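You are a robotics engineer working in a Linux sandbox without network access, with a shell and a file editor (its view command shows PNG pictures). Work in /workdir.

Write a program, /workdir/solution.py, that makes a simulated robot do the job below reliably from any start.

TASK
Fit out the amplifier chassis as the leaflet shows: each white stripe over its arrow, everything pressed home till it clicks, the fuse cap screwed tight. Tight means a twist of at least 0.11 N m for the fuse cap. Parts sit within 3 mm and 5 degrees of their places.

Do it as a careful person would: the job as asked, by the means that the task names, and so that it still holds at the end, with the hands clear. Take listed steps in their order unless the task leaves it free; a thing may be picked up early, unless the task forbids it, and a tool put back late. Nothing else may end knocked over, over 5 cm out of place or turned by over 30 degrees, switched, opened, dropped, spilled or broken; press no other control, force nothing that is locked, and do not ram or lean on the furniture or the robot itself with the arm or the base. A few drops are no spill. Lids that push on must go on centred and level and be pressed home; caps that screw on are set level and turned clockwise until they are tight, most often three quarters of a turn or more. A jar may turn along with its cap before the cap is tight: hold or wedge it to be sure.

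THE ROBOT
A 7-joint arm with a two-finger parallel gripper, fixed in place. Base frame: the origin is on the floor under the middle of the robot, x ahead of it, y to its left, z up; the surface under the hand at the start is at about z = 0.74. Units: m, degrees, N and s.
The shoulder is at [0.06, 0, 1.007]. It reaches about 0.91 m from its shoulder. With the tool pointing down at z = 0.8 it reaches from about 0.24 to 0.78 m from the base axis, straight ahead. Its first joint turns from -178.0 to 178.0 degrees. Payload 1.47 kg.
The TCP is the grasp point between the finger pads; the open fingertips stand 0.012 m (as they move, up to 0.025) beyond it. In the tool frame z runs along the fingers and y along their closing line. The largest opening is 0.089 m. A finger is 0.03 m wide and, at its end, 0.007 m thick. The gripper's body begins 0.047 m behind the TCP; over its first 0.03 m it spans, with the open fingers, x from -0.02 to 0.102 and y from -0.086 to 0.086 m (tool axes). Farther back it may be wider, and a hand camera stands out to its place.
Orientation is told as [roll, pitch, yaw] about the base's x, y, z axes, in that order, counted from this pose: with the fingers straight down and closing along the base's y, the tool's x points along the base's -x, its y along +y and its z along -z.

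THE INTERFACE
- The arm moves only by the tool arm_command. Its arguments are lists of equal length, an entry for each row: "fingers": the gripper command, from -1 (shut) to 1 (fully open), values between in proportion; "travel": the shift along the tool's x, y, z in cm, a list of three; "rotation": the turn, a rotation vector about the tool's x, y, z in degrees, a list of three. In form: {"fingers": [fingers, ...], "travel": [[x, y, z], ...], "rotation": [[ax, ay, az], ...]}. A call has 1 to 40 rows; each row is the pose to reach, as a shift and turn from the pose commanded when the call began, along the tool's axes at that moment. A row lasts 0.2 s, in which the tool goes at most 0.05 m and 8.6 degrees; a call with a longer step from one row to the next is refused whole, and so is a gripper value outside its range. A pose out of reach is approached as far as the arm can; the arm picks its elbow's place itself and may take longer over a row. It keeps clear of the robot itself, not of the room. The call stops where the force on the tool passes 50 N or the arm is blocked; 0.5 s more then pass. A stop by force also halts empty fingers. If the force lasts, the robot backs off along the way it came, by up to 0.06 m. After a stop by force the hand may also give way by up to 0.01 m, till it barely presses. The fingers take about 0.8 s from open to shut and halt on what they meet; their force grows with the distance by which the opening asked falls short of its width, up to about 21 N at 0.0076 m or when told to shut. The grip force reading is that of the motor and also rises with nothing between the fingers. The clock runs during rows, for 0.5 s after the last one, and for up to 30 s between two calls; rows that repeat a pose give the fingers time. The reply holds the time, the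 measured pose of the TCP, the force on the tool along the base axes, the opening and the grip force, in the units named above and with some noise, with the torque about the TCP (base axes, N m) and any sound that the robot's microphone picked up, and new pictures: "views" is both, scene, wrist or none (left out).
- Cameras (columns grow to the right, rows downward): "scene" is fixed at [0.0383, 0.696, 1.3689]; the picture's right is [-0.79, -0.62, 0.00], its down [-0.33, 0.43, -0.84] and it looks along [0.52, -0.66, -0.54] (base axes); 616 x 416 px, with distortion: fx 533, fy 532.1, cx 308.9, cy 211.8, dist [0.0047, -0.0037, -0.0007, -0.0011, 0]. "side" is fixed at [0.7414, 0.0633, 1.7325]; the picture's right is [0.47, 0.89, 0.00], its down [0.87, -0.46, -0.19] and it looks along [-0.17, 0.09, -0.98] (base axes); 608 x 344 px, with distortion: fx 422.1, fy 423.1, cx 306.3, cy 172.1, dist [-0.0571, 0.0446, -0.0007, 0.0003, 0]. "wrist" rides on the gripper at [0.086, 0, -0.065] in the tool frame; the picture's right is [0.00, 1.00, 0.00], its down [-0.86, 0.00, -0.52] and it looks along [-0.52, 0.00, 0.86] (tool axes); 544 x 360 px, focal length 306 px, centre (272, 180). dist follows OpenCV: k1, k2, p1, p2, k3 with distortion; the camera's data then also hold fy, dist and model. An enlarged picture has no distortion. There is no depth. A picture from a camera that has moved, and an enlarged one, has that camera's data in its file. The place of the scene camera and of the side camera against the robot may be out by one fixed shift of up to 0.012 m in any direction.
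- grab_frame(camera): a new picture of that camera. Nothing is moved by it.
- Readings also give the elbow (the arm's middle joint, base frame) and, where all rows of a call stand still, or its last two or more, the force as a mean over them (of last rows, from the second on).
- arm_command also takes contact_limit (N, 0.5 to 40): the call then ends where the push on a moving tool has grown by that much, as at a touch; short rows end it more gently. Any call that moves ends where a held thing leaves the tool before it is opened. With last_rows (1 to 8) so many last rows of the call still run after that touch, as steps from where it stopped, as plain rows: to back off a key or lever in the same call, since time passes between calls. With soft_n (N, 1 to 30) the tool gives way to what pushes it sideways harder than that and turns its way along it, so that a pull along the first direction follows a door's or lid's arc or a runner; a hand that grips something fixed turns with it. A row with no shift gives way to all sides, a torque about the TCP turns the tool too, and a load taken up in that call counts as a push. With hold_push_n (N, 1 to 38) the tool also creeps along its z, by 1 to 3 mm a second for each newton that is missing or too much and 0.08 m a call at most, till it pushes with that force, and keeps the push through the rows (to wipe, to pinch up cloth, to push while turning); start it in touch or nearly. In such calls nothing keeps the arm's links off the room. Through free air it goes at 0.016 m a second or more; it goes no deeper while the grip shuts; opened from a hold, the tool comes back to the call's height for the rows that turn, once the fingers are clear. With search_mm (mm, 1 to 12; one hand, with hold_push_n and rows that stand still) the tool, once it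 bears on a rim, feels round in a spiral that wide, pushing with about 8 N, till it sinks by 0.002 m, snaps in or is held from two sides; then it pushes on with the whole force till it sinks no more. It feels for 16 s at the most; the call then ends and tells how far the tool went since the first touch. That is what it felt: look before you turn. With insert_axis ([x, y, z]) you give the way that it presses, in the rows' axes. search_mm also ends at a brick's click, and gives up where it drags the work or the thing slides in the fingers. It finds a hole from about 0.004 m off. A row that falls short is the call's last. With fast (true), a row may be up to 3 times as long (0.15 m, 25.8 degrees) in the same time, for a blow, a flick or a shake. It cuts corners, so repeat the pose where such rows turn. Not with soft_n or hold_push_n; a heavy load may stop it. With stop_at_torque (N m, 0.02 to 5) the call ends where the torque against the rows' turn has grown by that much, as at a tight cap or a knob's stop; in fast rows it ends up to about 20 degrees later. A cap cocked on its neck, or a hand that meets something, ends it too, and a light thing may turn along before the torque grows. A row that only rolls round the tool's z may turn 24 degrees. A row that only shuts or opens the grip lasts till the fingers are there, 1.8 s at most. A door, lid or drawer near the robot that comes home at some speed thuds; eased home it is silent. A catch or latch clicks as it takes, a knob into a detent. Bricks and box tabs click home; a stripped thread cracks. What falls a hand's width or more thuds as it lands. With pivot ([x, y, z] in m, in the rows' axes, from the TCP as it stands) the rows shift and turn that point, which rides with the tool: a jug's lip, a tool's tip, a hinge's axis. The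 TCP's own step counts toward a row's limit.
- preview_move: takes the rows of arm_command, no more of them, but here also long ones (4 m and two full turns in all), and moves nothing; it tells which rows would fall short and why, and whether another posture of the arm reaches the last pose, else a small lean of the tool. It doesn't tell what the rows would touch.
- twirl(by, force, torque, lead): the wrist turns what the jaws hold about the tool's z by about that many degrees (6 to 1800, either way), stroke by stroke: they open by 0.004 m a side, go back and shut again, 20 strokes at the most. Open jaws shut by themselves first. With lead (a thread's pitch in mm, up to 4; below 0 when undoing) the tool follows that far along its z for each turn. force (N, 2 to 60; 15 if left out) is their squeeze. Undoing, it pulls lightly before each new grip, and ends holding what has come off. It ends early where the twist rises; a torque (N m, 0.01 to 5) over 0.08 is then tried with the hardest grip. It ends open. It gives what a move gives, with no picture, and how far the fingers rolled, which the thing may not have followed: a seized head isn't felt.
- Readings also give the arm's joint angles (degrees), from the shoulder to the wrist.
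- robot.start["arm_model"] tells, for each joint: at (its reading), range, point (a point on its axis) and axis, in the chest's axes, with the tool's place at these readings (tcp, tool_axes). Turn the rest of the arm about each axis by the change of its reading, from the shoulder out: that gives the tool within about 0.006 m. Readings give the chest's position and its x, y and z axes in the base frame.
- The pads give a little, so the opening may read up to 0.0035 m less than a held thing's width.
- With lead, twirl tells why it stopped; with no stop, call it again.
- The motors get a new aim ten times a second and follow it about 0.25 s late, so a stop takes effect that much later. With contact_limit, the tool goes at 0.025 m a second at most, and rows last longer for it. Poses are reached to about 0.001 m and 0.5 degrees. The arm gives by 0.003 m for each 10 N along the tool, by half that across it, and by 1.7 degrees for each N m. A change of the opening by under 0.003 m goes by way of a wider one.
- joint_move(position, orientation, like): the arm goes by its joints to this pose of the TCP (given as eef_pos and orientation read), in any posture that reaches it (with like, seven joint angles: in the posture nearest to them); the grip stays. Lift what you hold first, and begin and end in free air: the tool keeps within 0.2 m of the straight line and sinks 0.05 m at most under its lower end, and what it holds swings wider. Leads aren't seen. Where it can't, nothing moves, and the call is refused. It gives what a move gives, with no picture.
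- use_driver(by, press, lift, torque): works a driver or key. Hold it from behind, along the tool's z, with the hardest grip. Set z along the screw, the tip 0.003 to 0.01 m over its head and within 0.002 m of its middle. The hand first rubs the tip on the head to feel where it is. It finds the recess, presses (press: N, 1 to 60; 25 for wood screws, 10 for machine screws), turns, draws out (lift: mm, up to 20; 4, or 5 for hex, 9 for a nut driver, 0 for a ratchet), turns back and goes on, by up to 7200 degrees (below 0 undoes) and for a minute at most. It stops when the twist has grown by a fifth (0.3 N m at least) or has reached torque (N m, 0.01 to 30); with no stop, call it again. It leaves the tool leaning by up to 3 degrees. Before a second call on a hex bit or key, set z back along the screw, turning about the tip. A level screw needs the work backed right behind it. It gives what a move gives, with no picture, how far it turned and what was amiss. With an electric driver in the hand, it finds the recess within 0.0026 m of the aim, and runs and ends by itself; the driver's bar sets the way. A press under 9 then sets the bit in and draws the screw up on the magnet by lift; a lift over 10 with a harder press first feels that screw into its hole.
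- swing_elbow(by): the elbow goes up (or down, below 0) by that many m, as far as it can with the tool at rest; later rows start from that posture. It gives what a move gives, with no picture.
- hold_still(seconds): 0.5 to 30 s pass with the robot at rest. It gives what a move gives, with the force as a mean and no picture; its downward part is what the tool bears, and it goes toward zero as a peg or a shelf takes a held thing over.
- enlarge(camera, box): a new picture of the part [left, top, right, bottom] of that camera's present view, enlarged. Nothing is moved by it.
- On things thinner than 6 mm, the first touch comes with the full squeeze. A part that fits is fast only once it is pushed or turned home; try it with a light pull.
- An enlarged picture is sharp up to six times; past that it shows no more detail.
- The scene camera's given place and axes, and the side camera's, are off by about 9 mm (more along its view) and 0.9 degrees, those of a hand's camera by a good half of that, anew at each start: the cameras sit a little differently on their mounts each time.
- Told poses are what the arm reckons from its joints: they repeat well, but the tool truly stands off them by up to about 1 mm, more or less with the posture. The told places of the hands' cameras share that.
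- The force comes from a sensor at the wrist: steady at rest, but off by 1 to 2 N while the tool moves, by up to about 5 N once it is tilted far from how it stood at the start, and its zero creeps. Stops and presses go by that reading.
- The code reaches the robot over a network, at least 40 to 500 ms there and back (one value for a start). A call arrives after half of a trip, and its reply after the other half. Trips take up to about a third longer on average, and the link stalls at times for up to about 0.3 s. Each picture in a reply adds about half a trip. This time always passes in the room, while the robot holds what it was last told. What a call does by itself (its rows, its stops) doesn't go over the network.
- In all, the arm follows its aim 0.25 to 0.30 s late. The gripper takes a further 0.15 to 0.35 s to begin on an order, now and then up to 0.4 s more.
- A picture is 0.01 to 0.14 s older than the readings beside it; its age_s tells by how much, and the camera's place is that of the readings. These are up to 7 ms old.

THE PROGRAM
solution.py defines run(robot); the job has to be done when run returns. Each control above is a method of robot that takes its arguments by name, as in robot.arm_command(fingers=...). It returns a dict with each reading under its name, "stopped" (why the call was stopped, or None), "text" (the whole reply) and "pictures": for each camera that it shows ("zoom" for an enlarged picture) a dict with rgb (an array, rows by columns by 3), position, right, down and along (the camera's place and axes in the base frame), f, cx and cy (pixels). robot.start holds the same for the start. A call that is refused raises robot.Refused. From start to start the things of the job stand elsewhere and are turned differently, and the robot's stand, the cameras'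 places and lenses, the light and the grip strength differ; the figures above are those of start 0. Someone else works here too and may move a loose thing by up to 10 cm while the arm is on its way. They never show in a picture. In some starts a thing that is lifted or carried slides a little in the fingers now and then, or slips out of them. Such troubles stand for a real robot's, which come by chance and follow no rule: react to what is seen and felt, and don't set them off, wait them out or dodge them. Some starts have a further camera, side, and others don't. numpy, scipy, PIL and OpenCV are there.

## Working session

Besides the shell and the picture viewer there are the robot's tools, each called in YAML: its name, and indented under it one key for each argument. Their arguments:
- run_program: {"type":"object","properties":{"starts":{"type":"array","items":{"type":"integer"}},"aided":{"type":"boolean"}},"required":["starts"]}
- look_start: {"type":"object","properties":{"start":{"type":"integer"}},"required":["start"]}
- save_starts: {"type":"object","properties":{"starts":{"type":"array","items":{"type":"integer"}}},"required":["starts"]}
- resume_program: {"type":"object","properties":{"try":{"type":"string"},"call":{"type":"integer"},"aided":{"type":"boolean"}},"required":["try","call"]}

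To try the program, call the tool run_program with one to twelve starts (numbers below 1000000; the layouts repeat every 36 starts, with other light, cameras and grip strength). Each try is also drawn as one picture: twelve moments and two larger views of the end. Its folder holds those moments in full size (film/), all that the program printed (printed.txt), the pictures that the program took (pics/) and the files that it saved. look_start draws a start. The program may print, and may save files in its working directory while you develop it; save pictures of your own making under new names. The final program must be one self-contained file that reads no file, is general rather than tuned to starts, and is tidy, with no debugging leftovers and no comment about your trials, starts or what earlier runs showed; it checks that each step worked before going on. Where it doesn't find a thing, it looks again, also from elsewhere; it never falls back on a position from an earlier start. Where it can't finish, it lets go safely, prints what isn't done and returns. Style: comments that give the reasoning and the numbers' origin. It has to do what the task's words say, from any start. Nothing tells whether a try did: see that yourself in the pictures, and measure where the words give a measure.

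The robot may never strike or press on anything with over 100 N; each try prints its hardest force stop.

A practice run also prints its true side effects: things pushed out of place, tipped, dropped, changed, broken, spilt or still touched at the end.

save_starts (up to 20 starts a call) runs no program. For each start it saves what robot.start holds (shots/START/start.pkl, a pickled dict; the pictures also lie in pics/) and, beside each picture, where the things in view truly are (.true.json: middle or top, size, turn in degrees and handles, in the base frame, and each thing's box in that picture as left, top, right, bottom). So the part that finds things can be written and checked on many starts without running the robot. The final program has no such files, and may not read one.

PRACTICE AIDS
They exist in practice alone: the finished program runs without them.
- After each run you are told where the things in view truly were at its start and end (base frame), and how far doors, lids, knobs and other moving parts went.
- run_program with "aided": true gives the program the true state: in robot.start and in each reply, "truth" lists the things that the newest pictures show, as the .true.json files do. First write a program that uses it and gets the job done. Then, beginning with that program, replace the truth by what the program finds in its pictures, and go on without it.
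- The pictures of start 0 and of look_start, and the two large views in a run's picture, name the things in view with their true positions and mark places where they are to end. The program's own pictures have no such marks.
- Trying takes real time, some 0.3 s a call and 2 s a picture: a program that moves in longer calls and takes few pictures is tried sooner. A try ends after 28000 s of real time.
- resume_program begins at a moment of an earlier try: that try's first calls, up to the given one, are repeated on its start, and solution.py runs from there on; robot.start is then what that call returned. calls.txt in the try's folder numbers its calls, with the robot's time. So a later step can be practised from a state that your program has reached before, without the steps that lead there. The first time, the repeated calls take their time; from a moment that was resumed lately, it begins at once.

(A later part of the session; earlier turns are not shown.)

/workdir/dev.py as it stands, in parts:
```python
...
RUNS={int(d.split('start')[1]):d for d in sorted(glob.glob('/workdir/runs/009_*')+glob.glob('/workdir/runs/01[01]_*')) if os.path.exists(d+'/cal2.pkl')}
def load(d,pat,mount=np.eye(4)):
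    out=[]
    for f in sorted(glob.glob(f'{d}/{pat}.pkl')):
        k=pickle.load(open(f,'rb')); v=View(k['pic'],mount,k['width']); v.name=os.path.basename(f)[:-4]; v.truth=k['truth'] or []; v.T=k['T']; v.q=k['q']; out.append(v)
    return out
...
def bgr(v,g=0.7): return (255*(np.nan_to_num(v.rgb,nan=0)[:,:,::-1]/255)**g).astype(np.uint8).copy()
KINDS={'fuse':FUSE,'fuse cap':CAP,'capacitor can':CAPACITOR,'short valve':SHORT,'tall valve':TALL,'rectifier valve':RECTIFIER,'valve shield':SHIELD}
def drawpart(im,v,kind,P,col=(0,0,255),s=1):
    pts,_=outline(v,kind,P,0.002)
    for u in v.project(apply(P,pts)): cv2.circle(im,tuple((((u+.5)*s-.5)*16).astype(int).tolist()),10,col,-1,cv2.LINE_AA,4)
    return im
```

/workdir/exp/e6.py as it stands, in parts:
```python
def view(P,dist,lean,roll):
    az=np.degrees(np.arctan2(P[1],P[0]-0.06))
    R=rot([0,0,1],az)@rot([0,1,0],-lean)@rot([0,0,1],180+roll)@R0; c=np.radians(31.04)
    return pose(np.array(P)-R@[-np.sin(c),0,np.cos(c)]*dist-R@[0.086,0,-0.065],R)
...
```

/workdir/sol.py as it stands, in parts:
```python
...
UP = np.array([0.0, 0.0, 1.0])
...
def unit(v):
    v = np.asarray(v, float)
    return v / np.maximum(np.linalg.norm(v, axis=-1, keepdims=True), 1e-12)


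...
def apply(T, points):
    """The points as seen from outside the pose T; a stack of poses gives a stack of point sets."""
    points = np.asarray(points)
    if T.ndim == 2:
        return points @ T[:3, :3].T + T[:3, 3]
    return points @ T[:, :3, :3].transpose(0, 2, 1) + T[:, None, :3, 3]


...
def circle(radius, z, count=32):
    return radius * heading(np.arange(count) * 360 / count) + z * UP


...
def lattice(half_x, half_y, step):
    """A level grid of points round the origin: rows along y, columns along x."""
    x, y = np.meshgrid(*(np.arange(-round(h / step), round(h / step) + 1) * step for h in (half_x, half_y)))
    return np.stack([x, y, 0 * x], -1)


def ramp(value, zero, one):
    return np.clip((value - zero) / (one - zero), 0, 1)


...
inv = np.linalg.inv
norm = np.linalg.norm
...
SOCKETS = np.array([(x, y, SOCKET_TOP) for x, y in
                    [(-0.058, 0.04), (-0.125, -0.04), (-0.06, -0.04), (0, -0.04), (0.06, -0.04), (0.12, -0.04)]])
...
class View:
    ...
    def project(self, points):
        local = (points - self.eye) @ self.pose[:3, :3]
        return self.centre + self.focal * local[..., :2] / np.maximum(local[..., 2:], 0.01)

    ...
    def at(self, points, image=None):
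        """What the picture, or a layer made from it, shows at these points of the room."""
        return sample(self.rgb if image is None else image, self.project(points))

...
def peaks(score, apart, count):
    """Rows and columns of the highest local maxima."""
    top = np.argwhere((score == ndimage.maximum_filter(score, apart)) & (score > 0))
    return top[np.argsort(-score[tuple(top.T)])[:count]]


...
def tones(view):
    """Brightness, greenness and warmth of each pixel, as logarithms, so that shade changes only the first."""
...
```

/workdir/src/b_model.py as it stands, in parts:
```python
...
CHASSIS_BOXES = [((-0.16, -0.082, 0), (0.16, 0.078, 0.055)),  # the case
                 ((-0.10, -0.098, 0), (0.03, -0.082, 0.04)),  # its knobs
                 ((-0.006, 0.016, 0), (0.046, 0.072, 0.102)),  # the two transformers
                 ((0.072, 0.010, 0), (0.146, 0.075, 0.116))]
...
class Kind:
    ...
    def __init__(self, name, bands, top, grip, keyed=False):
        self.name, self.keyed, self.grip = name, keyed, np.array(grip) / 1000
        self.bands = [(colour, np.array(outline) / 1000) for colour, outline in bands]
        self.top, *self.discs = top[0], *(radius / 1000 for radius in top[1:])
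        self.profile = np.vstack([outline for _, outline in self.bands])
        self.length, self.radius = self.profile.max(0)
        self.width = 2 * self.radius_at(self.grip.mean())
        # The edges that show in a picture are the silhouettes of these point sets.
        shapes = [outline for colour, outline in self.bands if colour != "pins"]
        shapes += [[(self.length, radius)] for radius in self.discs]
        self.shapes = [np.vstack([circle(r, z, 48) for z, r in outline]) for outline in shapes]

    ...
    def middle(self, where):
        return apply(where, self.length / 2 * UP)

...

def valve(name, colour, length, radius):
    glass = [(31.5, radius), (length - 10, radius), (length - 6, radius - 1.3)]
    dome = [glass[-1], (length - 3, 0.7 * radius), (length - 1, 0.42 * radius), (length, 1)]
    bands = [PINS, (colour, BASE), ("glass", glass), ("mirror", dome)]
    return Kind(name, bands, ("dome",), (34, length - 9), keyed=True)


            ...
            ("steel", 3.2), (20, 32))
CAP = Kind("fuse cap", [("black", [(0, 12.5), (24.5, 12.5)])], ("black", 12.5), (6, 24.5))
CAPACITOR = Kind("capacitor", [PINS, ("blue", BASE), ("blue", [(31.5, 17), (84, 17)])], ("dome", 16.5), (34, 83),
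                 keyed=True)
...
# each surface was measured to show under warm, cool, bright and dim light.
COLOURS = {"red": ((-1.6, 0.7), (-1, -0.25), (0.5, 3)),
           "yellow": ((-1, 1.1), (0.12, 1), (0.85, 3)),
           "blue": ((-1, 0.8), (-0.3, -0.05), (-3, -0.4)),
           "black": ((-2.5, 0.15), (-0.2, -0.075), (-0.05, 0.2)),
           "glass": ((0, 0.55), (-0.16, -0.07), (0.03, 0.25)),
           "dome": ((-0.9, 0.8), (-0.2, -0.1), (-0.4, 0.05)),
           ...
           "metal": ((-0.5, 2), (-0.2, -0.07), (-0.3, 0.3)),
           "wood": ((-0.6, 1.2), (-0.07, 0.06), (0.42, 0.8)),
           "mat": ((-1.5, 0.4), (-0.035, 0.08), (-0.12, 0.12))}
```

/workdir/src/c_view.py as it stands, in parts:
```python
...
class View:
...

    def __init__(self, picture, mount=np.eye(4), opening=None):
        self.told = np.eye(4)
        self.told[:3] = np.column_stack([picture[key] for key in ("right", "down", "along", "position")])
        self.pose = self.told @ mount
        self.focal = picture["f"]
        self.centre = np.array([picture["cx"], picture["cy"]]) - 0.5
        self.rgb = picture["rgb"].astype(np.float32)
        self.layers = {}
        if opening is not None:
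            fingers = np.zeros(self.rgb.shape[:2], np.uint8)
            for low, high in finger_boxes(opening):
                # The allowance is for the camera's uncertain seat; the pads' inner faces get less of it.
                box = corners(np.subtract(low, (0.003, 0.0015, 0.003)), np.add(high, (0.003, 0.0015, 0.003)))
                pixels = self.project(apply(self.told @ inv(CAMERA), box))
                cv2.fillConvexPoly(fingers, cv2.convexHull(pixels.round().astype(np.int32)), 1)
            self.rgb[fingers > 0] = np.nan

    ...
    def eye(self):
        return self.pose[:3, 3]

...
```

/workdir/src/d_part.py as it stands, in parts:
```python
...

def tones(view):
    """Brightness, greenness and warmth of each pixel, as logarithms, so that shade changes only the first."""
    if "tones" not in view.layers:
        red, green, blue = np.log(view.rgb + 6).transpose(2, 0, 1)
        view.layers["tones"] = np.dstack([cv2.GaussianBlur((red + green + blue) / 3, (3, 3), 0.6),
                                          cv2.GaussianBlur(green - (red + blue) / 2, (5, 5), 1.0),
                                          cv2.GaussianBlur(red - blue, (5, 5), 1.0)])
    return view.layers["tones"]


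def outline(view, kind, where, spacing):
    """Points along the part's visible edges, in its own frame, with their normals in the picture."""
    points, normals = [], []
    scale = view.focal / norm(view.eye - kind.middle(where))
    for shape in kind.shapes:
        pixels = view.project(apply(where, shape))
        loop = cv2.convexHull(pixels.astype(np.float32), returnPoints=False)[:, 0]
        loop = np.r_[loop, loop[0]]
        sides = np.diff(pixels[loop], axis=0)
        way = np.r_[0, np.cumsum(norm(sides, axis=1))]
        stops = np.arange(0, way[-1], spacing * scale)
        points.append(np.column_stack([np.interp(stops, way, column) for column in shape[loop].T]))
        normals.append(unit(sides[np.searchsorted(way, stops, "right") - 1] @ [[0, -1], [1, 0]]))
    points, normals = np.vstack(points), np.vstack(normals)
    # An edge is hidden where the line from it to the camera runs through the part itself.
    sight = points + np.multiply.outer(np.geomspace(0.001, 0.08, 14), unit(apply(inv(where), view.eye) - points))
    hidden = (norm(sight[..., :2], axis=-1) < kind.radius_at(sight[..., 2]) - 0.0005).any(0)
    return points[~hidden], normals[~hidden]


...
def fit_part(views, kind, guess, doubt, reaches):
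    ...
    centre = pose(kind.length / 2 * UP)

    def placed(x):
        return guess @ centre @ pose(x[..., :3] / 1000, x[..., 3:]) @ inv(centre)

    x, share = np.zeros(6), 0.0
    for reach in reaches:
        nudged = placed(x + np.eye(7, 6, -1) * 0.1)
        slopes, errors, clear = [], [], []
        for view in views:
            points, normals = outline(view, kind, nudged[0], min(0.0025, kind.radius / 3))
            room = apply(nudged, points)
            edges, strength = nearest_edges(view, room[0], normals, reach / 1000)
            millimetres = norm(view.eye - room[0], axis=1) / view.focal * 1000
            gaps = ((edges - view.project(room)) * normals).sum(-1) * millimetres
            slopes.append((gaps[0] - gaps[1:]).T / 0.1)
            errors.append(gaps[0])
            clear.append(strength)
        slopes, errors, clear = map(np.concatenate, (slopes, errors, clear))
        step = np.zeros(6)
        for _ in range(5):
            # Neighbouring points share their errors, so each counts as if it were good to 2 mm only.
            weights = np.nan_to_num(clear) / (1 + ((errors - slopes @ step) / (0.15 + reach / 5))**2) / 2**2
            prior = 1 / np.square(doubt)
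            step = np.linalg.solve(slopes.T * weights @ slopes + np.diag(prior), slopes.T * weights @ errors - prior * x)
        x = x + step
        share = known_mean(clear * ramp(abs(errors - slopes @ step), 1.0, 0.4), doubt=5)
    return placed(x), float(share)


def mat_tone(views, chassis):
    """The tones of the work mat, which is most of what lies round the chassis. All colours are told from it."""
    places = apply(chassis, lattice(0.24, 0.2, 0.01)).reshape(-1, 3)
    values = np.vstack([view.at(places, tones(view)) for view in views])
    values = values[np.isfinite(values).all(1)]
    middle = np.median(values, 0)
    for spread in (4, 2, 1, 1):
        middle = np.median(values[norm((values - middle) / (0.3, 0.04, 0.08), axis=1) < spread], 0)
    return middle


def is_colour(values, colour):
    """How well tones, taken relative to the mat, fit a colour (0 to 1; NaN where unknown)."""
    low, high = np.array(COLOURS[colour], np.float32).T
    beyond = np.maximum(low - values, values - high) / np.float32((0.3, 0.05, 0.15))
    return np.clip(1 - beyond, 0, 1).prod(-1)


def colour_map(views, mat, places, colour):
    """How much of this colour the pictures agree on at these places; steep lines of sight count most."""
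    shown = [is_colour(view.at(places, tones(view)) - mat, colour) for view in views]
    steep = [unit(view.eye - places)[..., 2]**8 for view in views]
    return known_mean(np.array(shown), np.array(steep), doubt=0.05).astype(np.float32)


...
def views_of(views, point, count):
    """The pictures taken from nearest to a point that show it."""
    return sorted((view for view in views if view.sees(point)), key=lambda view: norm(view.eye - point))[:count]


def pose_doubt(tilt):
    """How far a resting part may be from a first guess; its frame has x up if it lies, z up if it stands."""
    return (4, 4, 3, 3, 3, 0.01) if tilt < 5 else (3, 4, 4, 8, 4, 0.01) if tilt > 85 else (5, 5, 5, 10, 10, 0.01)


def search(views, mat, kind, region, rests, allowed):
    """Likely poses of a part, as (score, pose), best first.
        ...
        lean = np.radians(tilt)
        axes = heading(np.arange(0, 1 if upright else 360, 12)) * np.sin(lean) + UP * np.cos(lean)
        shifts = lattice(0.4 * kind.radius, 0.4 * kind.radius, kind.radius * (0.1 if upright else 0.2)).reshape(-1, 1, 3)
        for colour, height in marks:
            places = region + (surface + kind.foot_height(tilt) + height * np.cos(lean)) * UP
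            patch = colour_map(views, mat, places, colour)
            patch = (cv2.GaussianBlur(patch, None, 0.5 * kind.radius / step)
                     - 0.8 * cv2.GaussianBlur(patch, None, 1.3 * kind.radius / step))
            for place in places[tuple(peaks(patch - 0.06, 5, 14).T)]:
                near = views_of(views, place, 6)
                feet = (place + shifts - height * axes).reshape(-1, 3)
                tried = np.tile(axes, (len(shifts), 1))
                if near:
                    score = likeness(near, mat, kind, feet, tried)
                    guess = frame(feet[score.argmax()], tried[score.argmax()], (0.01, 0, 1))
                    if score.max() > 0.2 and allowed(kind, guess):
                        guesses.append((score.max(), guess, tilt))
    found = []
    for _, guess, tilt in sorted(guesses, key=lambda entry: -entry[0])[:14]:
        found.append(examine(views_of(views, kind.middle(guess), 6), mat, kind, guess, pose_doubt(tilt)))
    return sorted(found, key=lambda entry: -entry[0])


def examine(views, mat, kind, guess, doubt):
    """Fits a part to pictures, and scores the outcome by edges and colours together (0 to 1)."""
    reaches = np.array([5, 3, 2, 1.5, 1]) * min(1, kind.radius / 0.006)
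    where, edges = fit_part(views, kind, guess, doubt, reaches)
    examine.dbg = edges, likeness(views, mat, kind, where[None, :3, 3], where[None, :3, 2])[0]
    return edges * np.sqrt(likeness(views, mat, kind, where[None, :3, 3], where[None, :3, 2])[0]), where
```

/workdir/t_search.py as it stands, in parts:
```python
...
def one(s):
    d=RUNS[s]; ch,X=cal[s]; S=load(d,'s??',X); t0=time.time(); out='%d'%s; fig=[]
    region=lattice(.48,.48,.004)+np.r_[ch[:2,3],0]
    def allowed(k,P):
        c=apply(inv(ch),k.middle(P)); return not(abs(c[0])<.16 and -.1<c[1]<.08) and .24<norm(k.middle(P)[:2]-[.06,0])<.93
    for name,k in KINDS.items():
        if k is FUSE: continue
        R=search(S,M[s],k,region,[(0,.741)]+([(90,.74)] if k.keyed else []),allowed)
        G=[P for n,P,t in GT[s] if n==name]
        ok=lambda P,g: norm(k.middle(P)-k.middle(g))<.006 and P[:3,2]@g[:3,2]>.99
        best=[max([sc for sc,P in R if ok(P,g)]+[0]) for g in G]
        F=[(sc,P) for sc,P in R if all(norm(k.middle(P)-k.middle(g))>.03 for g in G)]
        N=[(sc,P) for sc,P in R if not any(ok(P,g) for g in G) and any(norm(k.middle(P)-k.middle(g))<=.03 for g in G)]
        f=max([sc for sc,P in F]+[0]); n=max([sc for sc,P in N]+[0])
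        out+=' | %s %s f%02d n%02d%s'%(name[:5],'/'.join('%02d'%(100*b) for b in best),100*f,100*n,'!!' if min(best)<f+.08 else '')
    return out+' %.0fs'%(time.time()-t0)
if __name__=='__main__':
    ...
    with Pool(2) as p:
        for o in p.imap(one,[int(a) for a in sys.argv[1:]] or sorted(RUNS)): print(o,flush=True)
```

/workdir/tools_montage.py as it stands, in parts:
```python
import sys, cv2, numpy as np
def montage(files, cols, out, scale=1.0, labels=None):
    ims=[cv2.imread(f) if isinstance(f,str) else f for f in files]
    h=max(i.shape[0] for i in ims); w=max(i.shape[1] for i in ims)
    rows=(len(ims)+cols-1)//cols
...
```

```bash
cd /workdir; python3 - <<'E'
s=open('src/d_part.py').read()
s=s.replace('''    reaches = np.array([5, 3, 2, 1.5, 1])''','''    if not views:
        return 0.0, guess
    reaches = np.array([5, 3, 2, 1.5, 1])''')
open('src/d_part.py','w').write(s)
E
cat > t_dbg.py <<'E'
from dev import *
cal=pickle.load(open('tmp/cal.pkl','rb')); GT=pickle.load(open('tmp/gt.pkl','rb')); M=pickle.load(open('tmp/mat.pkl','rb'))
tiles=[];lab=[]
for s,name in [(5,'short valve'),(0,'capacitor can'),(4,'capacitor can'),(3,'fuse cap'),(1,'tall valve'),(14,'fuse cap')]:
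    ch,X=cal[s]; S=load(RUNS[s],'s??',X); k=KINDS[name]
    for n,P,t in GT[s]:
        if n!=name: continue
        V=views_of(S,k.middle(P),6); sc,Q=examine(V,M[s],k,P,pose_doubt(t['tilt'])); print(s,name,t['centre'],t['tilt'],np.round(examine.dbg,2),((k.middle(Q)-t['centre'])*1e3).round(1),len(V))
        for v in (V+V)[:4]:
            im=drawpart(cv2.resize(bgr(v),None,fx=2.5,fy=2.5,interpolation=cv2.INTER_CUBIC),v,k,Q,s=2.5); u=(v.project(k.middle(Q))*2.5).astype(int)
            tiles.append(np.pad(im,((100,100),(100,100),(0,0)))[u[1]:u[1]+200,u[0]:u[0]+200]); lab.append(f'{s} {v.name}')
montage(tiles,8,'tmp/a.png',labels=lab)
E
python3 t_dbg.py
```

```text
5 short valve [0.639, 0.337, 0.776] 0 [0.57 0.71] [-1.4 -1.8 -1.1] 5
5 short valve [0.161, 0.448, 0.776] 0 [0.65 0.76] [-0.8 -1.2 -2. ] 3
0 capacitor can [0.554, -0.14, 0.787] 0 [0.51 0.5 ] [-0.2  0.7 -1.1] 3
4 capacitor can [0.749, 0.095, 0.757] 90 [0.45 1.02] [-0.3  1.1  0. ] 5
3 fuse cap [0.342, 0.506, 0.752] 0 [0.4  0.49] [1.5 0.3 1.1] 5
1 tall valve [0.342, -0.069, 0.756] 91 [0.53 0.93] [ 0.9  0.1 -1.4] 2
1 tall valve [0.478, -0.451, 0.755] 91 [0.41 0.67] [ 0.8 -0.1 -1.9] 4
14 fuse cap [0.416, 0.192, 0.752] 0 [0.35 0.56] [ 0.3 -0.6 -0.6] 4
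```

View /workdir/tmp/a.png

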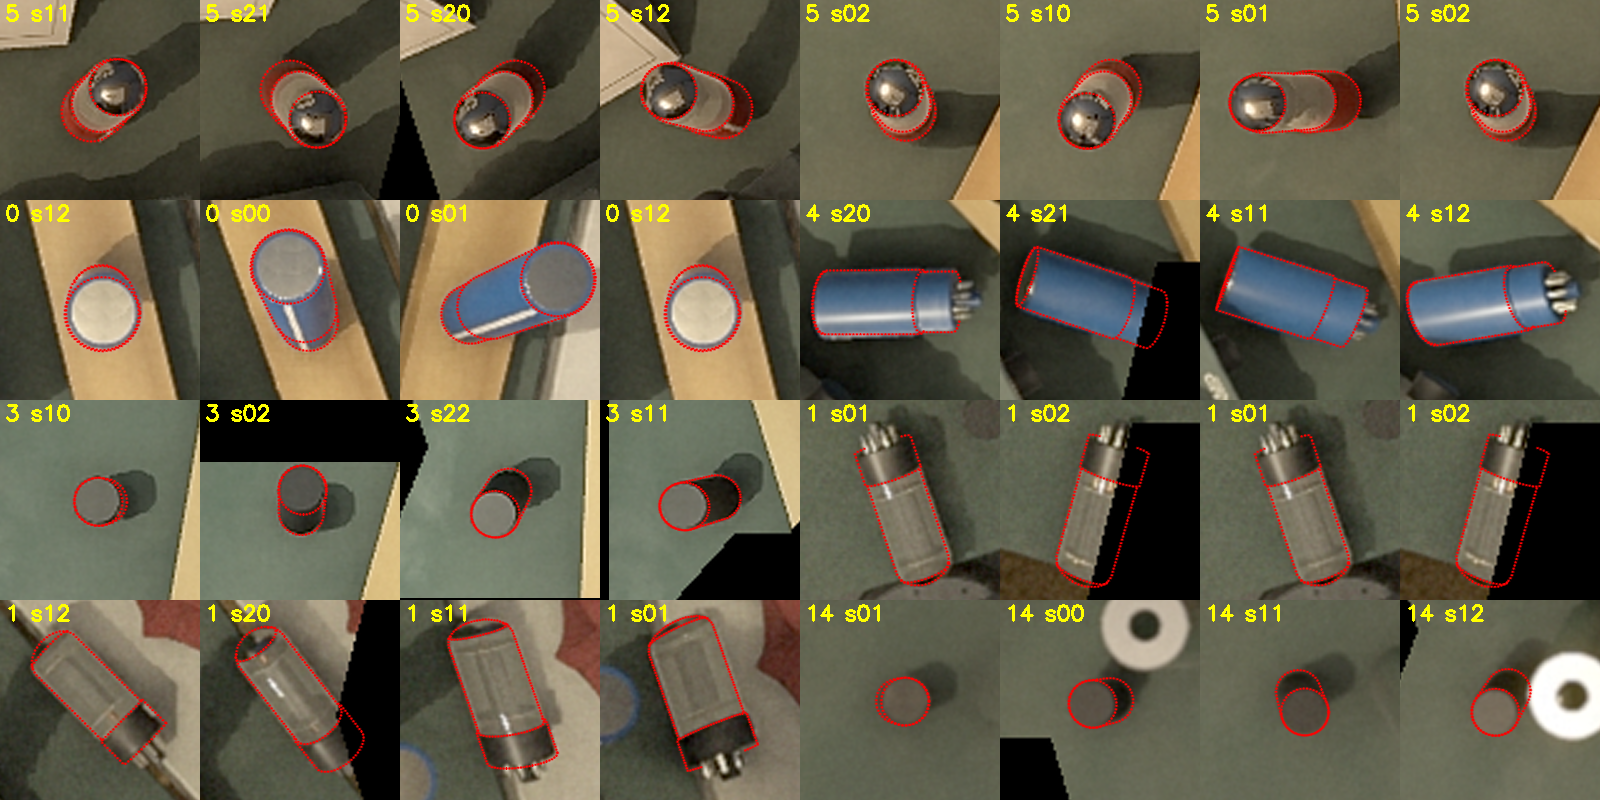

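```bash
cd /workdir; python3 - <<'E'
s=open('src/d_part.py').read()
s=s.replace("slopes, errors, clear = [], [], []","slopes, errors, clear, grain = [], [], [], []").replace("            clear.append(strength)\n","            clear.append(strength)\n            grain.append(0.25 + 0.6 * millimetres)\n")
s=s.replace("slopes, errors, clear = map(np.concatenate, (slopes, errors, clear))","slopes, errors, clear, grain = map(np.concatenate, (slopes, errors, clear, grain))")
s=s.replace("(0.15 + reach / 5))**2)","(0.4 * grain + reach / 5))**2)").replace("ramp(abs(errors - slopes @ step), 1.0, 0.4)","ramp(abs(errors - slopes @ step) / grain, 1.7, 0.8)")
s=s.replace("peaks(patch - 0.06, 5, 14)","peaks(patch - 0.03, 5, 25)")
s=s.replace('''    found = []
    for _, guess, tilt in sorted(guesses, key=lambda entry: -entry[0])[:14]:
        found.append(''','''    found = []
    for _, guess, tilt in sorted(guesses, key=lambda entry: -entry[0]):
        if len(found) < 14 and all(norm(guess[:3, 3] - where[:3, 3]) > 0.003 for _, where in found):
            found.append(''')
s=s.replace('''    reaches = np.array([5, 3, 2, 1.5, 1])''','''    reaches = np.array([6, 4, 3, 2, 1.5, 1])''')
s=s.replace("guesses.append((score.max(), guess, tilt))\n","guesses.append((score.max(), guess, tilt))\n    search.dbg=guesses\n")
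open('src/d_part.py','w').write(s)
s=open('src/b_model.py').read()
s=s.replace('''[("black", [(0, 12.5), (24.5, 12.5)])], ("black", 12.5)''','''[("shade", [(0, 12.5), (24.5, 12.5)])], ("slate", 12.5)''')
s=s.replace('''           "glass":''','''           "shade": ((-3, -0.7), (-0.2, 0.05), (-0.1, 0.3)),
           "slate": ((-0.8, 0.45), (-0.2, -0.085), (0, 0.12)),
           "glass":''')
s=s.replace('''("dome", 16.5)''','''("metal", 15.2)''')
open('src/b_model.py','w').write(s)
E
export OMP_NUM_THREADS=1 OPENBLAS_NUM_THREADS=1; time python3 t_search.py
```

```text
0 | fuse  63 f37 n00 | capac 51 f31 n16 | short 83/70 f24 n00 | tall  71/74 f40 n00 | recti 61 f25 n00 | valve 65 f14 n00 8s
1 | fuse  67 f33 n00 | capac 53 f31 n00 | short 71/64 f31 n21 | tall  68/54 f40 n15 | recti 74 f31 n00 | valve 70 f28 n00 8s
2 | fuse  62 f34 n00 | capac 80 f26 n47 | short 71/73 f25 n00 | tall  71/72 f35 n00 | recti 85 f46 n00 | valve 79 f20 n00 8s
3 | fuse  68 f42 n18 | capac 86 f29 n48 | short 76/78 f29 n24 | tall  80/71 f34 n00 | recti 87 f36 n00 | valve 76 f17 n00 8s
4 | fuse  65 f37 n14 | capac 71 f31 n55 | short 72/60 f26 n00 | tall  62/61 f35 n55 | recti 69 f29 n23 | valve 71 f14 n00 8s
5 | fuse  71 f38 n21 | capac 78 f36 n67 | short 70/75 f31 n00 | tall  79/54 f41 n00 | recti 82 f33 n00 | valve 70 f22 n00 9s
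6 | fuse  63 f27 n12 | capac 72 f31 n46 | short 64/67 f26 n21 | tall  70/58 f34 n55 | recti 60 f28 n00 | valve 70 f17 n00 8s
7 | fuse  61 f32 n00 | capac 72 f25 n55 | short 68/71 f24 n24 | tall  70/72 f33 n00 | recti 71 f31 n00 | valve 73 f13 n00 8s
8 | fuse  68 f39 n22 | capac 80 f34 n66 | short 73/74 f33 n00 | tall  75/79 f31 n00 | recti 81 f33 n00 | valve 75 f17 n00 8s
9 | fuse  60 f32 n19 | capac 72 f33 n62 | short 71/62 f24 n00 | tall  64/55 f49 n46!! | recti 63 f40 n00 | valve 71 f16 n00 8s
10 | fuse  65 f31 n00 | capac 79 f32 n61 | short 70/70 f26 n00 | tall  70/61 f34 n51 | recti 71 f27 n17 | valve 72 f20 n00 8s
11 | fuse  61 f28 n00 | capac 73 f34 n63 | short 65/67 f22 n00 | tall  56/65 f40 n44 | recti 75 f22 n00 | valve 67 f17 n00 8s
12 | fuse  57 f35 n00 | capac 73 f35 n62 | short 58/57 f17 n00 | tall  59/00 f32 n00!! | recti 48 f31 n25 | valve 66 f13 n00 8s
13 | fuse  56 f34 n00 | capac 76 f22 n44 | short 57/72 f20 n00 | tall  00/00 f22 n38!! | recti 64 f28 n00 | valve 70 f20 n00 8s
14 | fuse  50 f30 n00 | capac 57 f39 n55 | short 58/58 f21 n00 | tall  52/48 f33 n33 | recti 59 f24 n00 | valve 63 f11 n00 7s
15 | fuse  62 f32 n00 | capac 83 f33 n62 | short 73/71 f19 n00 | tall  63/69 f40 n54 | recti 71 f23 n14 | valve 68 f16 n00 8s
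16 | fuse  59 f28 n00 | capac 73 f22 n51 | short 55/69 f18 n00 | tall  60/57 f33 n46 | recti 61 f23 n00 | valve 65 f13 n00 8s
17 | fuse  72 f40 n00 | capac 80 f32 n65 | short 63/74 f22 n20 | tall  56/59 f32 n00 | recti 75 f26 n00 | valve 75 f15 n00 7s
18 | fuse  45 f22 n13 | capac 59 f22 n61 | short 57/50 f12 n00 | tall  00/33 f32 n00!! | recti 40 f29 n00 | valve 68 f12 n00 9s
19 | fuse  59 f39 n00 | capac 70 f38 n64 | short 67/67 f28 n00 | tall  69/59 f63 n00!! | recti 66 f64 n00!! | valve 72 f11 n00 6s
20 | fuse  74 f31 n00 | capac 83 f30 n67 | short 78/75 f27 n00 | tall  00/72 f36 n55!! | recti 75 f27 n00 | valve 73 f17 n00 9s
21 | fuse  61 f31 n00 | capac 84 f36 n63 | short 67/69 f31 n00 | tall  74/78 f46 n00 | recti 77 f33 n00 | valve 73 f15 n00 9s
22 | fuse  57 f33 n00 | capac 59 f29 n39 | short 69/71 f24 n00 | tall  60/61 f34 n46 | recti 77 f27 n00 | valve 71 f16 n00 8s
23 | fuse  48 f26 n13 | capac 64 f25 n60 | short 56/58 f10 n00 | tall  00/25 f29 n13!! | recti 48 f16 n00 | valve 67 f11 n00 9s
24 | fuse  75 f39 n00 | capac 82 f35 n62 | short 74/72 f26 n18 | tall  83/65 f35 n00 | recti 82 f31 n00 | valve 72 f21 n00 8s
25 | fuse  54 f26 n00 | capac 58 f27 n60 | short 65/62 f24 n00 | tall  56/48 f38 n00 | recti 63 f29 n00 | valve 67 f11 n00 8s
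26 | fuse  50 f34 n00 | capac 59 f24 n57 | short 56/56 f11 n00 | tall  00/00 f35 n00!! | recti 49 f19 n00 | valve 63 f13 n00 8s
27 | fuse  68 f36 n00 | capac 84 f22 n67 | short 80/86 f28 n00 | tall  70/00 f40 n00!! | recti 80 f24 n17 | valve 73 f19 n00 8s
28 | fuse  48 f32 n00 | capac 61 f26 n48 | short 60/59 f24 n00 | tall  48/56 f34 n37 | recti 61 f25 n25 | valve 63 f19 n00 7s
29 | fuse  60 f32 n00 | capac 57 f28 n37 | short 62/68 f28 n19 | tall  66/72 f33 n00 | recti 78 f27 n00 | valve 72 f18 n00 7s
30 | fuse  52 f28 n00 | capac 64 f19 n59 | short 60/55 f12 n00 | tall  00/00 f33 n00!! | recti 37 f17 n00 | valve 72 f17 n00 8s
31 | fuse  64 f39 n00 | capac 80 f28 n64 | short 69/73 f25 n16 | tall  77/69 f31 n00 | recti 83 f33 n00 | valve 73 f19 n00 9s
36 | fuse  60 f32 n20 | capac 50 f24 n00 | short 73/59 f31 n00 | tall  55/67 f29 n00 | recti 54 f21 n00 | valve 62 f17 n00 8s
39 | fuse  50 f40 n15 | capac 64 f34 n41 | short 64/65 f24 n22 | tall  54/60 f30 n45 | recti 64 f23 n00 | valve 70 f13 n00 8s
real	2m19.737s
user	4m27.241s
sys	0m4.119s
```

```bash
cd /workdir; cat > t_dbg.py <<'E'
from dev import *
cal=pickle.load(open('tmp/cal.pkl','rb')); GT=pickle.load(open('tmp/gt.pkl','rb')); M=pickle.load(open('tmp/mat.pkl','rb'))
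for s in (12,13,18,19,20,23,26,27,30,21):
    name='tall valve'; ch,X=cal[s]; S=load(RUNS[s],'s??',X); k=KINDS[name]
    for n,P,t in GT[s]:
        if n!=name: continue
        V=views_of(S,k.middle(P),6); sc,Q=examine(V,M[s],k,P,pose_doubt(t['tilt']))
        def col(z):
            o=[]
            for v in V:
                e=apply(inv(P),v.eye); o.append(v.at(apply(P,np.array([z*UP+unit([e[0],e[1],0])*.015])),tones(v))[0]-M[s])
            return np.nanmedian(o,0).round(2)
        print(s,M[s].round(2),t['centre'],t['tilt'],np.round(examine.dbg,2),len(V),col(.022),col(.06))
E
python3 t_dbg.py
```

```text
12 [4.24 0.16 0.14] [0.326, 0.213, 0.756] 91 [0.58 1.01] 1 [-0.11 -0.09  0.06] [ 0.37 -0.1   0.07]
12 [4.24 0.16 0.14] [0.527, -0.18, 0.791] 0 [0.66 0.59] 3 [-0.2  -0.05  0.42] [ 0.44 -0.08  0.1 ]
13 [4.26 0.12 0.16] [0.356, 0.136, 0.756] 91 [0.83 0.25] 1 [-0.05 -0.05  0.1 ] [ 0.28 -0.05  0.07]
13 [4.26 0.12 0.16] [0.518, -0.524, 0.756] 89 [0.8  0.27] 5 [-0.98 -0.06  0.05] [-0.07 -0.05  0.09]
18 [4.4  0.11 0.23] [0.355, 0.245, 0.756] 91 [0.59 0.25] 4 [-0.61 -0.07  0.06] [ 0.11 -0.05  0.07]
18 [4.4  0.11 0.23] [0.808, 0.205, 0.756] 91 [0.5 0.4] 4 [-0.72 -0.06  0.05] [-0.01 -0.05  0.07]
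19 [4.31 0.16 0.21] [0.45, 0.297, 0.756] 91 [0.69 0.97] 3 [-0.35 -0.12  0.06] [ 0.29 -0.09  0.08]
19 [4.31 0.16 0.21] [0.441, 0.011, 0.756] 91 [0.64 0.88] 4 [-0.31 -0.11  0.11] [ 0.38 -0.09  0.09]
20 [4.38 0.17 0.15] [0.337, 0.593, 0.791] 0 [0.8  0.57] 4 [-0.85  0.03  0.76] [ 0.33 -0.08  0.13]
20 [4.38 0.17 0.15] [0.68, 0.377, 0.756] 91 [0.81 0.85] 4 [-0.68 -0.13  0.04] [ 0.28 -0.09  0.09]
23 [4.5  0.1  0.13] [0.172, 0.507, 0.756] 91 [0.6  0.29] 3 [-0.27 -0.06  0.09] [ 0.14 -0.05  0.06]
23 [4.5  0.1  0.13] [0.824, 0.289, 0.756] 91 [0.64 0.4 ] 4 [-0.52 -0.06  0.07] [ 0.03 -0.05  0.07]
26 [4.24 0.13 0.22] [0.378, 0.172, 0.756] 91 [0.67 0.34] 2 [-0.5  -0.06  0.06] [ 0.24 -0.04  0.08]
26 [4.24 0.13 0.22] [0.601, -0.218, 0.78] 33 [0.28 0.1 ] 5 [-1.2   0.03  0.07] [-0.05 -0.06  0.09]
27 [4.34 0.17 0.24] [0.414, 0.413, 0.756] 91 [0.78 0.82] 5 [ 0.04 -0.1   0.09] [ 0.48 -0.09  0.07]
27 [4.34 0.17 0.24] [0.725, -0.038, 0.756] 91 [0.82 0.64] 4 [-0.51 -0.12  0.05] [ 0.24 -0.09  0.07]
30 [4.31 0.12 0.27] [0.428, -0.017, 0.756] 91 [0.67 0.16] 2 [-0.62 -0.05  0.08] [ 0.17 -0.05  0.07]
30 [4.31 0.12 0.27] [0.351, -0.466, 0.756] 91 [0.61 0.26] 4 [-0.49 -0.05  0.08] [ 0.09 -0.05  0.06]
21 [4.28 0.17 0.27] [0.088, -0.417, 0.756] 91 [0.78 0.9 ] 5 [-0.52 -0.11  0.08] [ 0.28 -0.09  0.08]
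21 [4.28 0.17 0.27] [-0.105, -0.5, 0.756] 91 [0.82 0.9 ] 3 [-0.49 -0.12  0.05] [ 0.35 -0.09  0.08]
```

```bash
cd /workdir; cat > t_dbg.py <<'E'
from dev import *
cal=pickle.load(open('tmp/cal.pkl','rb')); GT=pickle.load(open('tmp/gt.pkl','rb')); M=pickle.load(open('tmp/mat.pkl','rb')); R=[]
for s in sorted(RUNS):
    ch,X=cal[s]; S=load(RUNS[s],'s??',X)
    def med(p,V=S): return np.nanmedian(np.vstack([v.at(np.array(p).reshape(-1,3),tones(v)) for v in V]),0)-M[s]
    tr=med(apply(ch,np.vstack([(lattice(.015,.006,.003)+[.02,.044,.102]).reshape(-1,3),(lattice(.024,.006,.003)+[.109,.042,.116]).reshape(-1,3)])))
    so=med(apply(ch,np.vstack([circle(.0135,0,8)+p for p in SOCKETS])))
    def band(name,z,r): return med([k for n,P,t in GT[s] if n==name and t['tilt']>60 for k in [apply(P,z*UP)+r*UP]] or [[9,9,9]])
    cap=med([apply(P,.024*UP) for n,P,t in GT[s] if n=='fuse cap'])
    R.append(np.r_[M[s],tr,so,band('tall valve',.06,.015),band('rectifier valve',.022,.016),band('capacitor can',.06,.017),cap])
R=np.array(R); names=[a+b for a in 'mat tr so glass yel blue cap'.split() for b in 'lgw']
for i,n in enumerate(names): print(n,np.nanmean(R[:,i]).round(3),np.nanstd(R[:,i]).round(3),[round(float(np.ma.corrcoef(np.ma.masked_invalid(R[:,i]),R[:,j])[0,1]),2) for j in (1,4,6,7)])
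print(R[:,[4,7,10,19]].round(3)[np.argsort(R[:,4])][[0,1,2,10,20,-5,-4,-3,-2,-1]])
E
python3 t_dbg.py 2>/dev/null
```

```text
matl 4.236 0.118 [-0.48, 0.38, -0.57, 0.51]
matg 0.157 0.019 [1.0, -0.87, 0.83, -0.91]
matw 0.213 0.051 [0.0, -0.13, 0.17, -0.17]
trl -0.496 0.109 [0.57, -0.72, 0.77, -0.72]
trg -0.105 0.016 [-0.87, 1.0, -0.94, 0.97]
trw 0.061 0.011 [0.09, -0.06, 0.16, -0.14]
sol 0.974 0.08 [0.83, -0.94, 1.0, -0.94]
sog -0.085 0.016 [-0.91, 0.97, -0.94, 1.0]
sow 0.097 0.01 [0.23, 0.01, 0.1, -0.16]
glassl 0.28 0.088 [0.66, -0.74, 0.7, -0.73]
glassg -0.083 0.016 [-0.85, 0.97, -0.93, 0.94]
glassw 0.078 0.008 [0.22, -0.3, 0.21, -0.31]
yell 0.554 0.145 [0.31, -0.37, 0.29, -0.36]
yelg 0.329 0.107 [0.05, -0.04, 0.13, -0.04]
yelw 1.313 0.269 [0.16, -0.12, 0.24, -0.16]
bluel 0.113 0.166 [0.29, -0.36, 0.34, -0.29]
blueg -0.118 0.026 [-0.47, 0.56, -0.49, 0.47]
bluew -0.935 0.107 [-0.05, 0.02, -0.05, 0.09]
capl -0.167 0.181 [0.41, -0.48, 0.47, -0.49]
capg -0.101 0.017 [-0.86, 0.96, -0.92, 0.93]
capw 0.062 0.01 [0.37, -0.34, 0.42, -0.44]
[[-0.117 -0.098 -0.08  -0.108]
 [-0.117 -0.093 -0.096 -0.117]
 [-0.116 -0.093 -0.088 -0.111]
 [-0.113 -0.093 -0.092 -0.105]
 [-0.111 -0.094 -0.09  -0.106]
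 [-0.07  -0.052 -0.053 -0.07 ]
 [-0.069 -0.05  -0.042 -0.068]
 [-0.068 -0.048 -0.044 -0.057]
 [-0.067 -0.046 -0.044 -0.062]
 [-0.065 -0.049 -0.043 -0.061]]
```

```bash
cd /workdir; python3 - <<'E'
import re
s=open('src/d_part.py').read()
a=s.index('def tones(view)'); b=s.index('def outline(')
s=s[:a]+'''def tones(view):
    """Brightness, greenness and warmth of each pixel, as logarithms, so that shade changes only the first."""
    if view.tones is None:
        red, green, blue = np.log(view.rgb + 6).transpose(2, 0, 1)
        plain = np.dstack([cv2.GaussianBlur((red + green + blue) / 3, (3, 3), 0.6),
                           cv2.GaussianBlur(green - (red + blue) / 2, (5, 5), 1.0),
                           cv2.GaussianBlur(red - blue, (5, 5), 1.0)])
        view.tones = ((plain - view.balance[0]) * view.balance[1]).astype(np.float32)
    return view.tones


'''+s[b:]
a=s.index('def mat_tone('); b=s.index('def is_colour(')
s=s[:a]+'''def colour_balance(views, chassis):
    """The offset and gain that make tones the same in any light.

    Afterwards the green mat, which is most of what lies round the chassis, has no greenness and no warmth,
    the white sockets have a brightness of 1, and the black transformers a greenness of -0.11.
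    """
    def shown(points):
        values = np.vstack([view.at(apply(chassis, points).reshape(-1, 3), tones(view)) for view in views])
        return values[np.isfinite(values).all(1)]

    around = shown(lattice(0.24, 0.2, 0.01))
    mat = np.median(around, 0)
    for spread in (4, 2, 1, 1):
        mat = np.median(around[norm((around - mat) / (0.3, 0.04, 0.08), axis=1) < spread], 0)
    white = np.median(shown(SOCKETS[:, None] + circle(0.0135, 0, 8)), 0)
    tops = [lattice(0.015, 0.006, 0.003) + (np.add(low, high) / 2 + high[2] / 2 * UP) for low, high in CHASSIS_BOXES[2:]]
    black = np.median(shown(np.array(tops)), 0)
    return np.array([(white[0] - 1, mat[1], mat[2]), (1, 0.11 / np.clip(mat[1] - black[1], 0.05, 0.16), 1)])


'''+s[b:]
s=s.replace("views, mat, ","views, ").replace(" - mat, colour",", colour").replace("(near, mat, ","(near, ").replace(", 6), mat, kind",", 6), kind").replace("tones, taken relative to the mat, fit","tones fit")
open('src/d_part.py','w').write(s)
s=open('src/c_view.py').read()
s=s.replace("mount=np.eye(4), opening=None):","mount=np.eye(4), balance=(0, 1), opening=None):").replace("self.layers = {}","self.balance, self.tones = balance, None")
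open('src/c_view.py','w').write(s)
s=open('src/b_model.py').read()
s=s.replace("(-1, -0.25)","(-2, -0.25)").replace("(0.12, 1)","(0.12, 2)").replace("(-0.07, 0.06)","(-0.07, 0.12)").replace("(-0.3, -0.05)","(-0.4, -0.03)").replace('"glass": ((0, 0.55), (-0.16, -0.07)','"glass": ((-0.05, 0.55), (-0.16, -0.065)')
s=s.replace('''        shapes = [outline for colour, outline in self.bands if colour != "pins"]''','''        shapes = [outline[:2] if colour == "pins" else outline for colour, outline in self.bands]''')
open('src/b_model.py','w').write(s)
s=open('dev.py').read()
s=s.replace("mount=np.eye(4)):","mount=np.eye(4),bal=(0,1)):").replace("mount,k['width']","mount,bal,k['width']")
open('dev.py','w').write(s)
s=open('t_search.py').read()
s=s.replace("S=load(d,'s??',X);","S=load(d,'s??',X,M[s]);").replace("S,M[s],k","S,k").replace("return out+","return (out if '!!' in out else '')+").replace("print(o,flush=True)","print(o,end='\\n' if '!!' in o else '',flush=True)")
open('t_search.py','w').write(s)
E
python3 - <<'E'
from dev import *
cal=pickle.load(open('tmp/cal.pkl','rb'))
M={s:colour_balance(load(RUNS[s],'s??',cal[s][1]),cal[s][0]) for s in RUNS}; pickle.dump(M,open('tmp/mat.pkl','wb'))
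E
export OMP_NUM_THREADS=1 OPENBLAS_NUM_THREADS=1; time python3 t_search.py
```

```text
 9s 8s 9s 9s 9s 9s 9s 8s 8s9 | fuse  60 f32 n19 | capac 70 f36 n59 | short 71/62 f28 n00 | tall  63/56 f49 n42!! | recti 63 f40 n15 | valve 71 f17 n00 8s
 9s 9s12 | fuse  56 f34 n00 | capac 74 f35 n60 | short 58/58 f17 n00 | tall  57/00 f32 n00!! | recti 45 f31 n26 | valve 66 f13 n00 9s
13 | fuse  67 f43 n00 | capac 77 f31 n67 | short 69/81 f34 n00 | tall  62/00 f37 n47!! | recti 79 f29 n00 | valve 72 f36 n00 8s
 8s 9s 8s 9s18 | fuse  54 f26 n00 | capac 59 f29 n58 | short 62/59 f20 n00 | tall  00/48 f34 n00!! | recti 52 f34 n00 | valve 70 f14 n00 8s
19 | fuse  59 f39 n00 | capac 70 f38 n61 | short 66/67 f28 n00 | tall  70/58 f61 n00!! | recti 66 f61 n00!! | valve 72 f12 n00 8s
20 | fuse  74 f28 n00 | capac 83 f28 n62 | short 77/75 f26 n00 | tall  00/71 f37 n00!! | recti 74 f26 n00 | valve 73 f18 n00 8s
 8s 8s23 | fuse  58 f28 n00 | capac 63 f24 n57 | short 68/65 f23 n00 | tall  51/00 f42 n28!! | recti 57 f27 n00 | valve 71 f11 n00 8s
 9s 8s26 | fuse  63 f44 n16 | capac 61 f26 n54 | short 65/68 f30 n14 | tall  61/00 f31 n00!! | recti 60 f26 n00 | valve 69 f16 n00 8s
27 | fuse  69 f36 n00 | capac 83 f23 n63 | short 80/86 f28 n00 | tall  70/00 f38 n00!! | recti 80 f24 n17 | valve 75 f19 n00 9s
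 8s 8s30 | fuse  59 f35 n00 | capac 66 f15 n59 | short 68/62 f37 n00 | tall  46/00 f38 n00!! | recti 49 f35 n00 | valve 75 f22 n00 9s
 8s 9s 8s
real	2m26.361s
user	4m40.657s
sys	0m4.528s
```

```bash
cd /workdir; cat > t_dbg.py <<'E'
from dev import *
cal=pickle.load(open('tmp/cal.pkl','rb')); GT=pickle.load(open('tmp/gt.pkl','rb')); M=pickle.load(open('tmp/mat.pkl','rb'))
tiles=[];lab=[]
for s in (9,12,13,18,19,20,23,27,30):
    name='tall valve'; ch,X=cal[s]; S=load(RUNS[s],'s??',X,M[s]); k=KINDS[name]
    def allowed(k,P):
        c=apply(inv(ch),k.middle(P)); return not(abs(c[0])<.16 and -.1<c[1]<.08) and .24<norm(k.middle(P)[:2]-[.06,0])<.93
    R=search(S,k,lattice(.48,.48,.004)+np.r_[ch[:2,3],0],[(0,.741),(90,.74)],allowed); G=sorted(search.dbg,key=lambda e:-e[0])
    GG=[(P,t) for n,P,t in GT[s] if n==name]
    for P,t in GG:
        if any(norm(k.middle(P)-k.middle(Q))<.006 and P[:3,2]@Q[:3,2]>.99 for _,Q in R): continue
        near=[(i,round(g[0],2),g[2],round(norm(k.middle(g[1])-k.middle(P))*1e3),round(g[1][:3,2]@P[:3,2],2)) for i,g in enumerate(G) if norm(k.middle(g[1])-k.middle(P))<.04]
        V=views_of(S,k.middle(P),6); examine(V,k,P,pose_doubt(t['tilt'])); print(s,t['centre'],t['tilt'],np.round(examine.dbg,2),len(G),np.array(near).tolist())
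        tiles.append((V[0],P)); lab.append(f'{s} miss')
    F=[(sc,P) for sc,P in R if all(norm(k.middle(P)-k.middle(g))>.03 for g,_ in GG)][0]
    tiles.append((views_of(S,k.middle(F[1]),1)[0],F[1])); lab.append('%d false %.2f'%(s,F[0]))
out=[]
for v,Q in tiles:
    im=drawpart(cv2.resize(bgr(v),None,fx=2,fy=2,interpolation=cv2.INTER_CUBIC),v,k,Q,s=2); u=(v.project(k.middle(Q))*2).astype(int)
    out.append(np.pad(im,((100,100),(100,100),(0,0)))[u[1]:u[1]+200,u[0]:u[0]+200])
montage(out,8,'tmp/a.png',labels=lab)
E
python3 t_dbg.py
```

```text
12 [0.527, -0.18, 0.791] 0 [0.66 0.59] 62 [[21.0, 0.66, 0.0, 6.0, 1.0]]
13 [0.518, -0.524, 0.756] 89 [0.79 0.42] 53 [[4.0, 0.73, 90.0, 7.0, 0.98], [8.0, 0.71, 90.0, 6.0, 0.98], [19.0, 0.57, 90.0, 17.0, -0.8], [28.0, 0.45, 0.0, 35.0, 0.01], [29.0, 0.45, 0.0, 37.0, 0.01]]
18 [0.355, 0.245, 0.756] 91 [0.6  0.61] 60 [[18.0, 0.7, 90.0, 4.0, 1.0], [19.0, 0.69, 90.0, 5.0, 1.0], [57.0, 0.23, 0.0, 40.0, 0.01]]
20 [0.337, 0.593, 0.791] 0 [0.8  0.56] 51 [[24.0, 0.63, 0.0, 5.0, 1.0], [46.0, 0.28, 90.0, 38.0, 0.0]]
23 [0.824, 0.289, 0.756] 91 [0.63 0.79] 61 [[3.0, 0.82, 90.0, 5.0, 0.96], [13.0, 0.73, 90.0, 11.0, 0.96], [31.0, 0.55, 90.0, 5.0, -0.96], [34.0, 0.52, 90.0, 13.0, -0.96], [37.0, 0.49, 0.0, 36.0, -0.0], [38.0, 0.49, 90.0, 21.0, -1.0], [41.0, 0.45, 0.0, 38.0, -0.0]]
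27 [0.725, -0.038, 0.756] 91 [0.81 0.63] 70 [[15.0, 0.71, 90.0, 4.0, 1.0], [24.0, 0.64, 90.0, 6.0, 0.98], [25.0, 0.64, 90.0, 7.0, -0.98], [37.0, 0.55, 90.0, 26.0, -0.91], [49.0, 0.47, 90.0, 33.0, 0.09]]
30 [0.351, -0.466, 0.756] 91 [0.61 0.53] 61 [[15.0, 0.59, 90.0, 4.0, -0.98], [16.0, 0.58, 90.0, 6.0, 1.0], [19.0, 0.57, 90.0, 5.0, 1.0], [20.0, 0.55, 90.0, 12.0, 0.79], [25.0, 0.5, 90.0, 24.0, -0.64], [60.0, 0.24, 0.0, 38.0, -0.02]]
```

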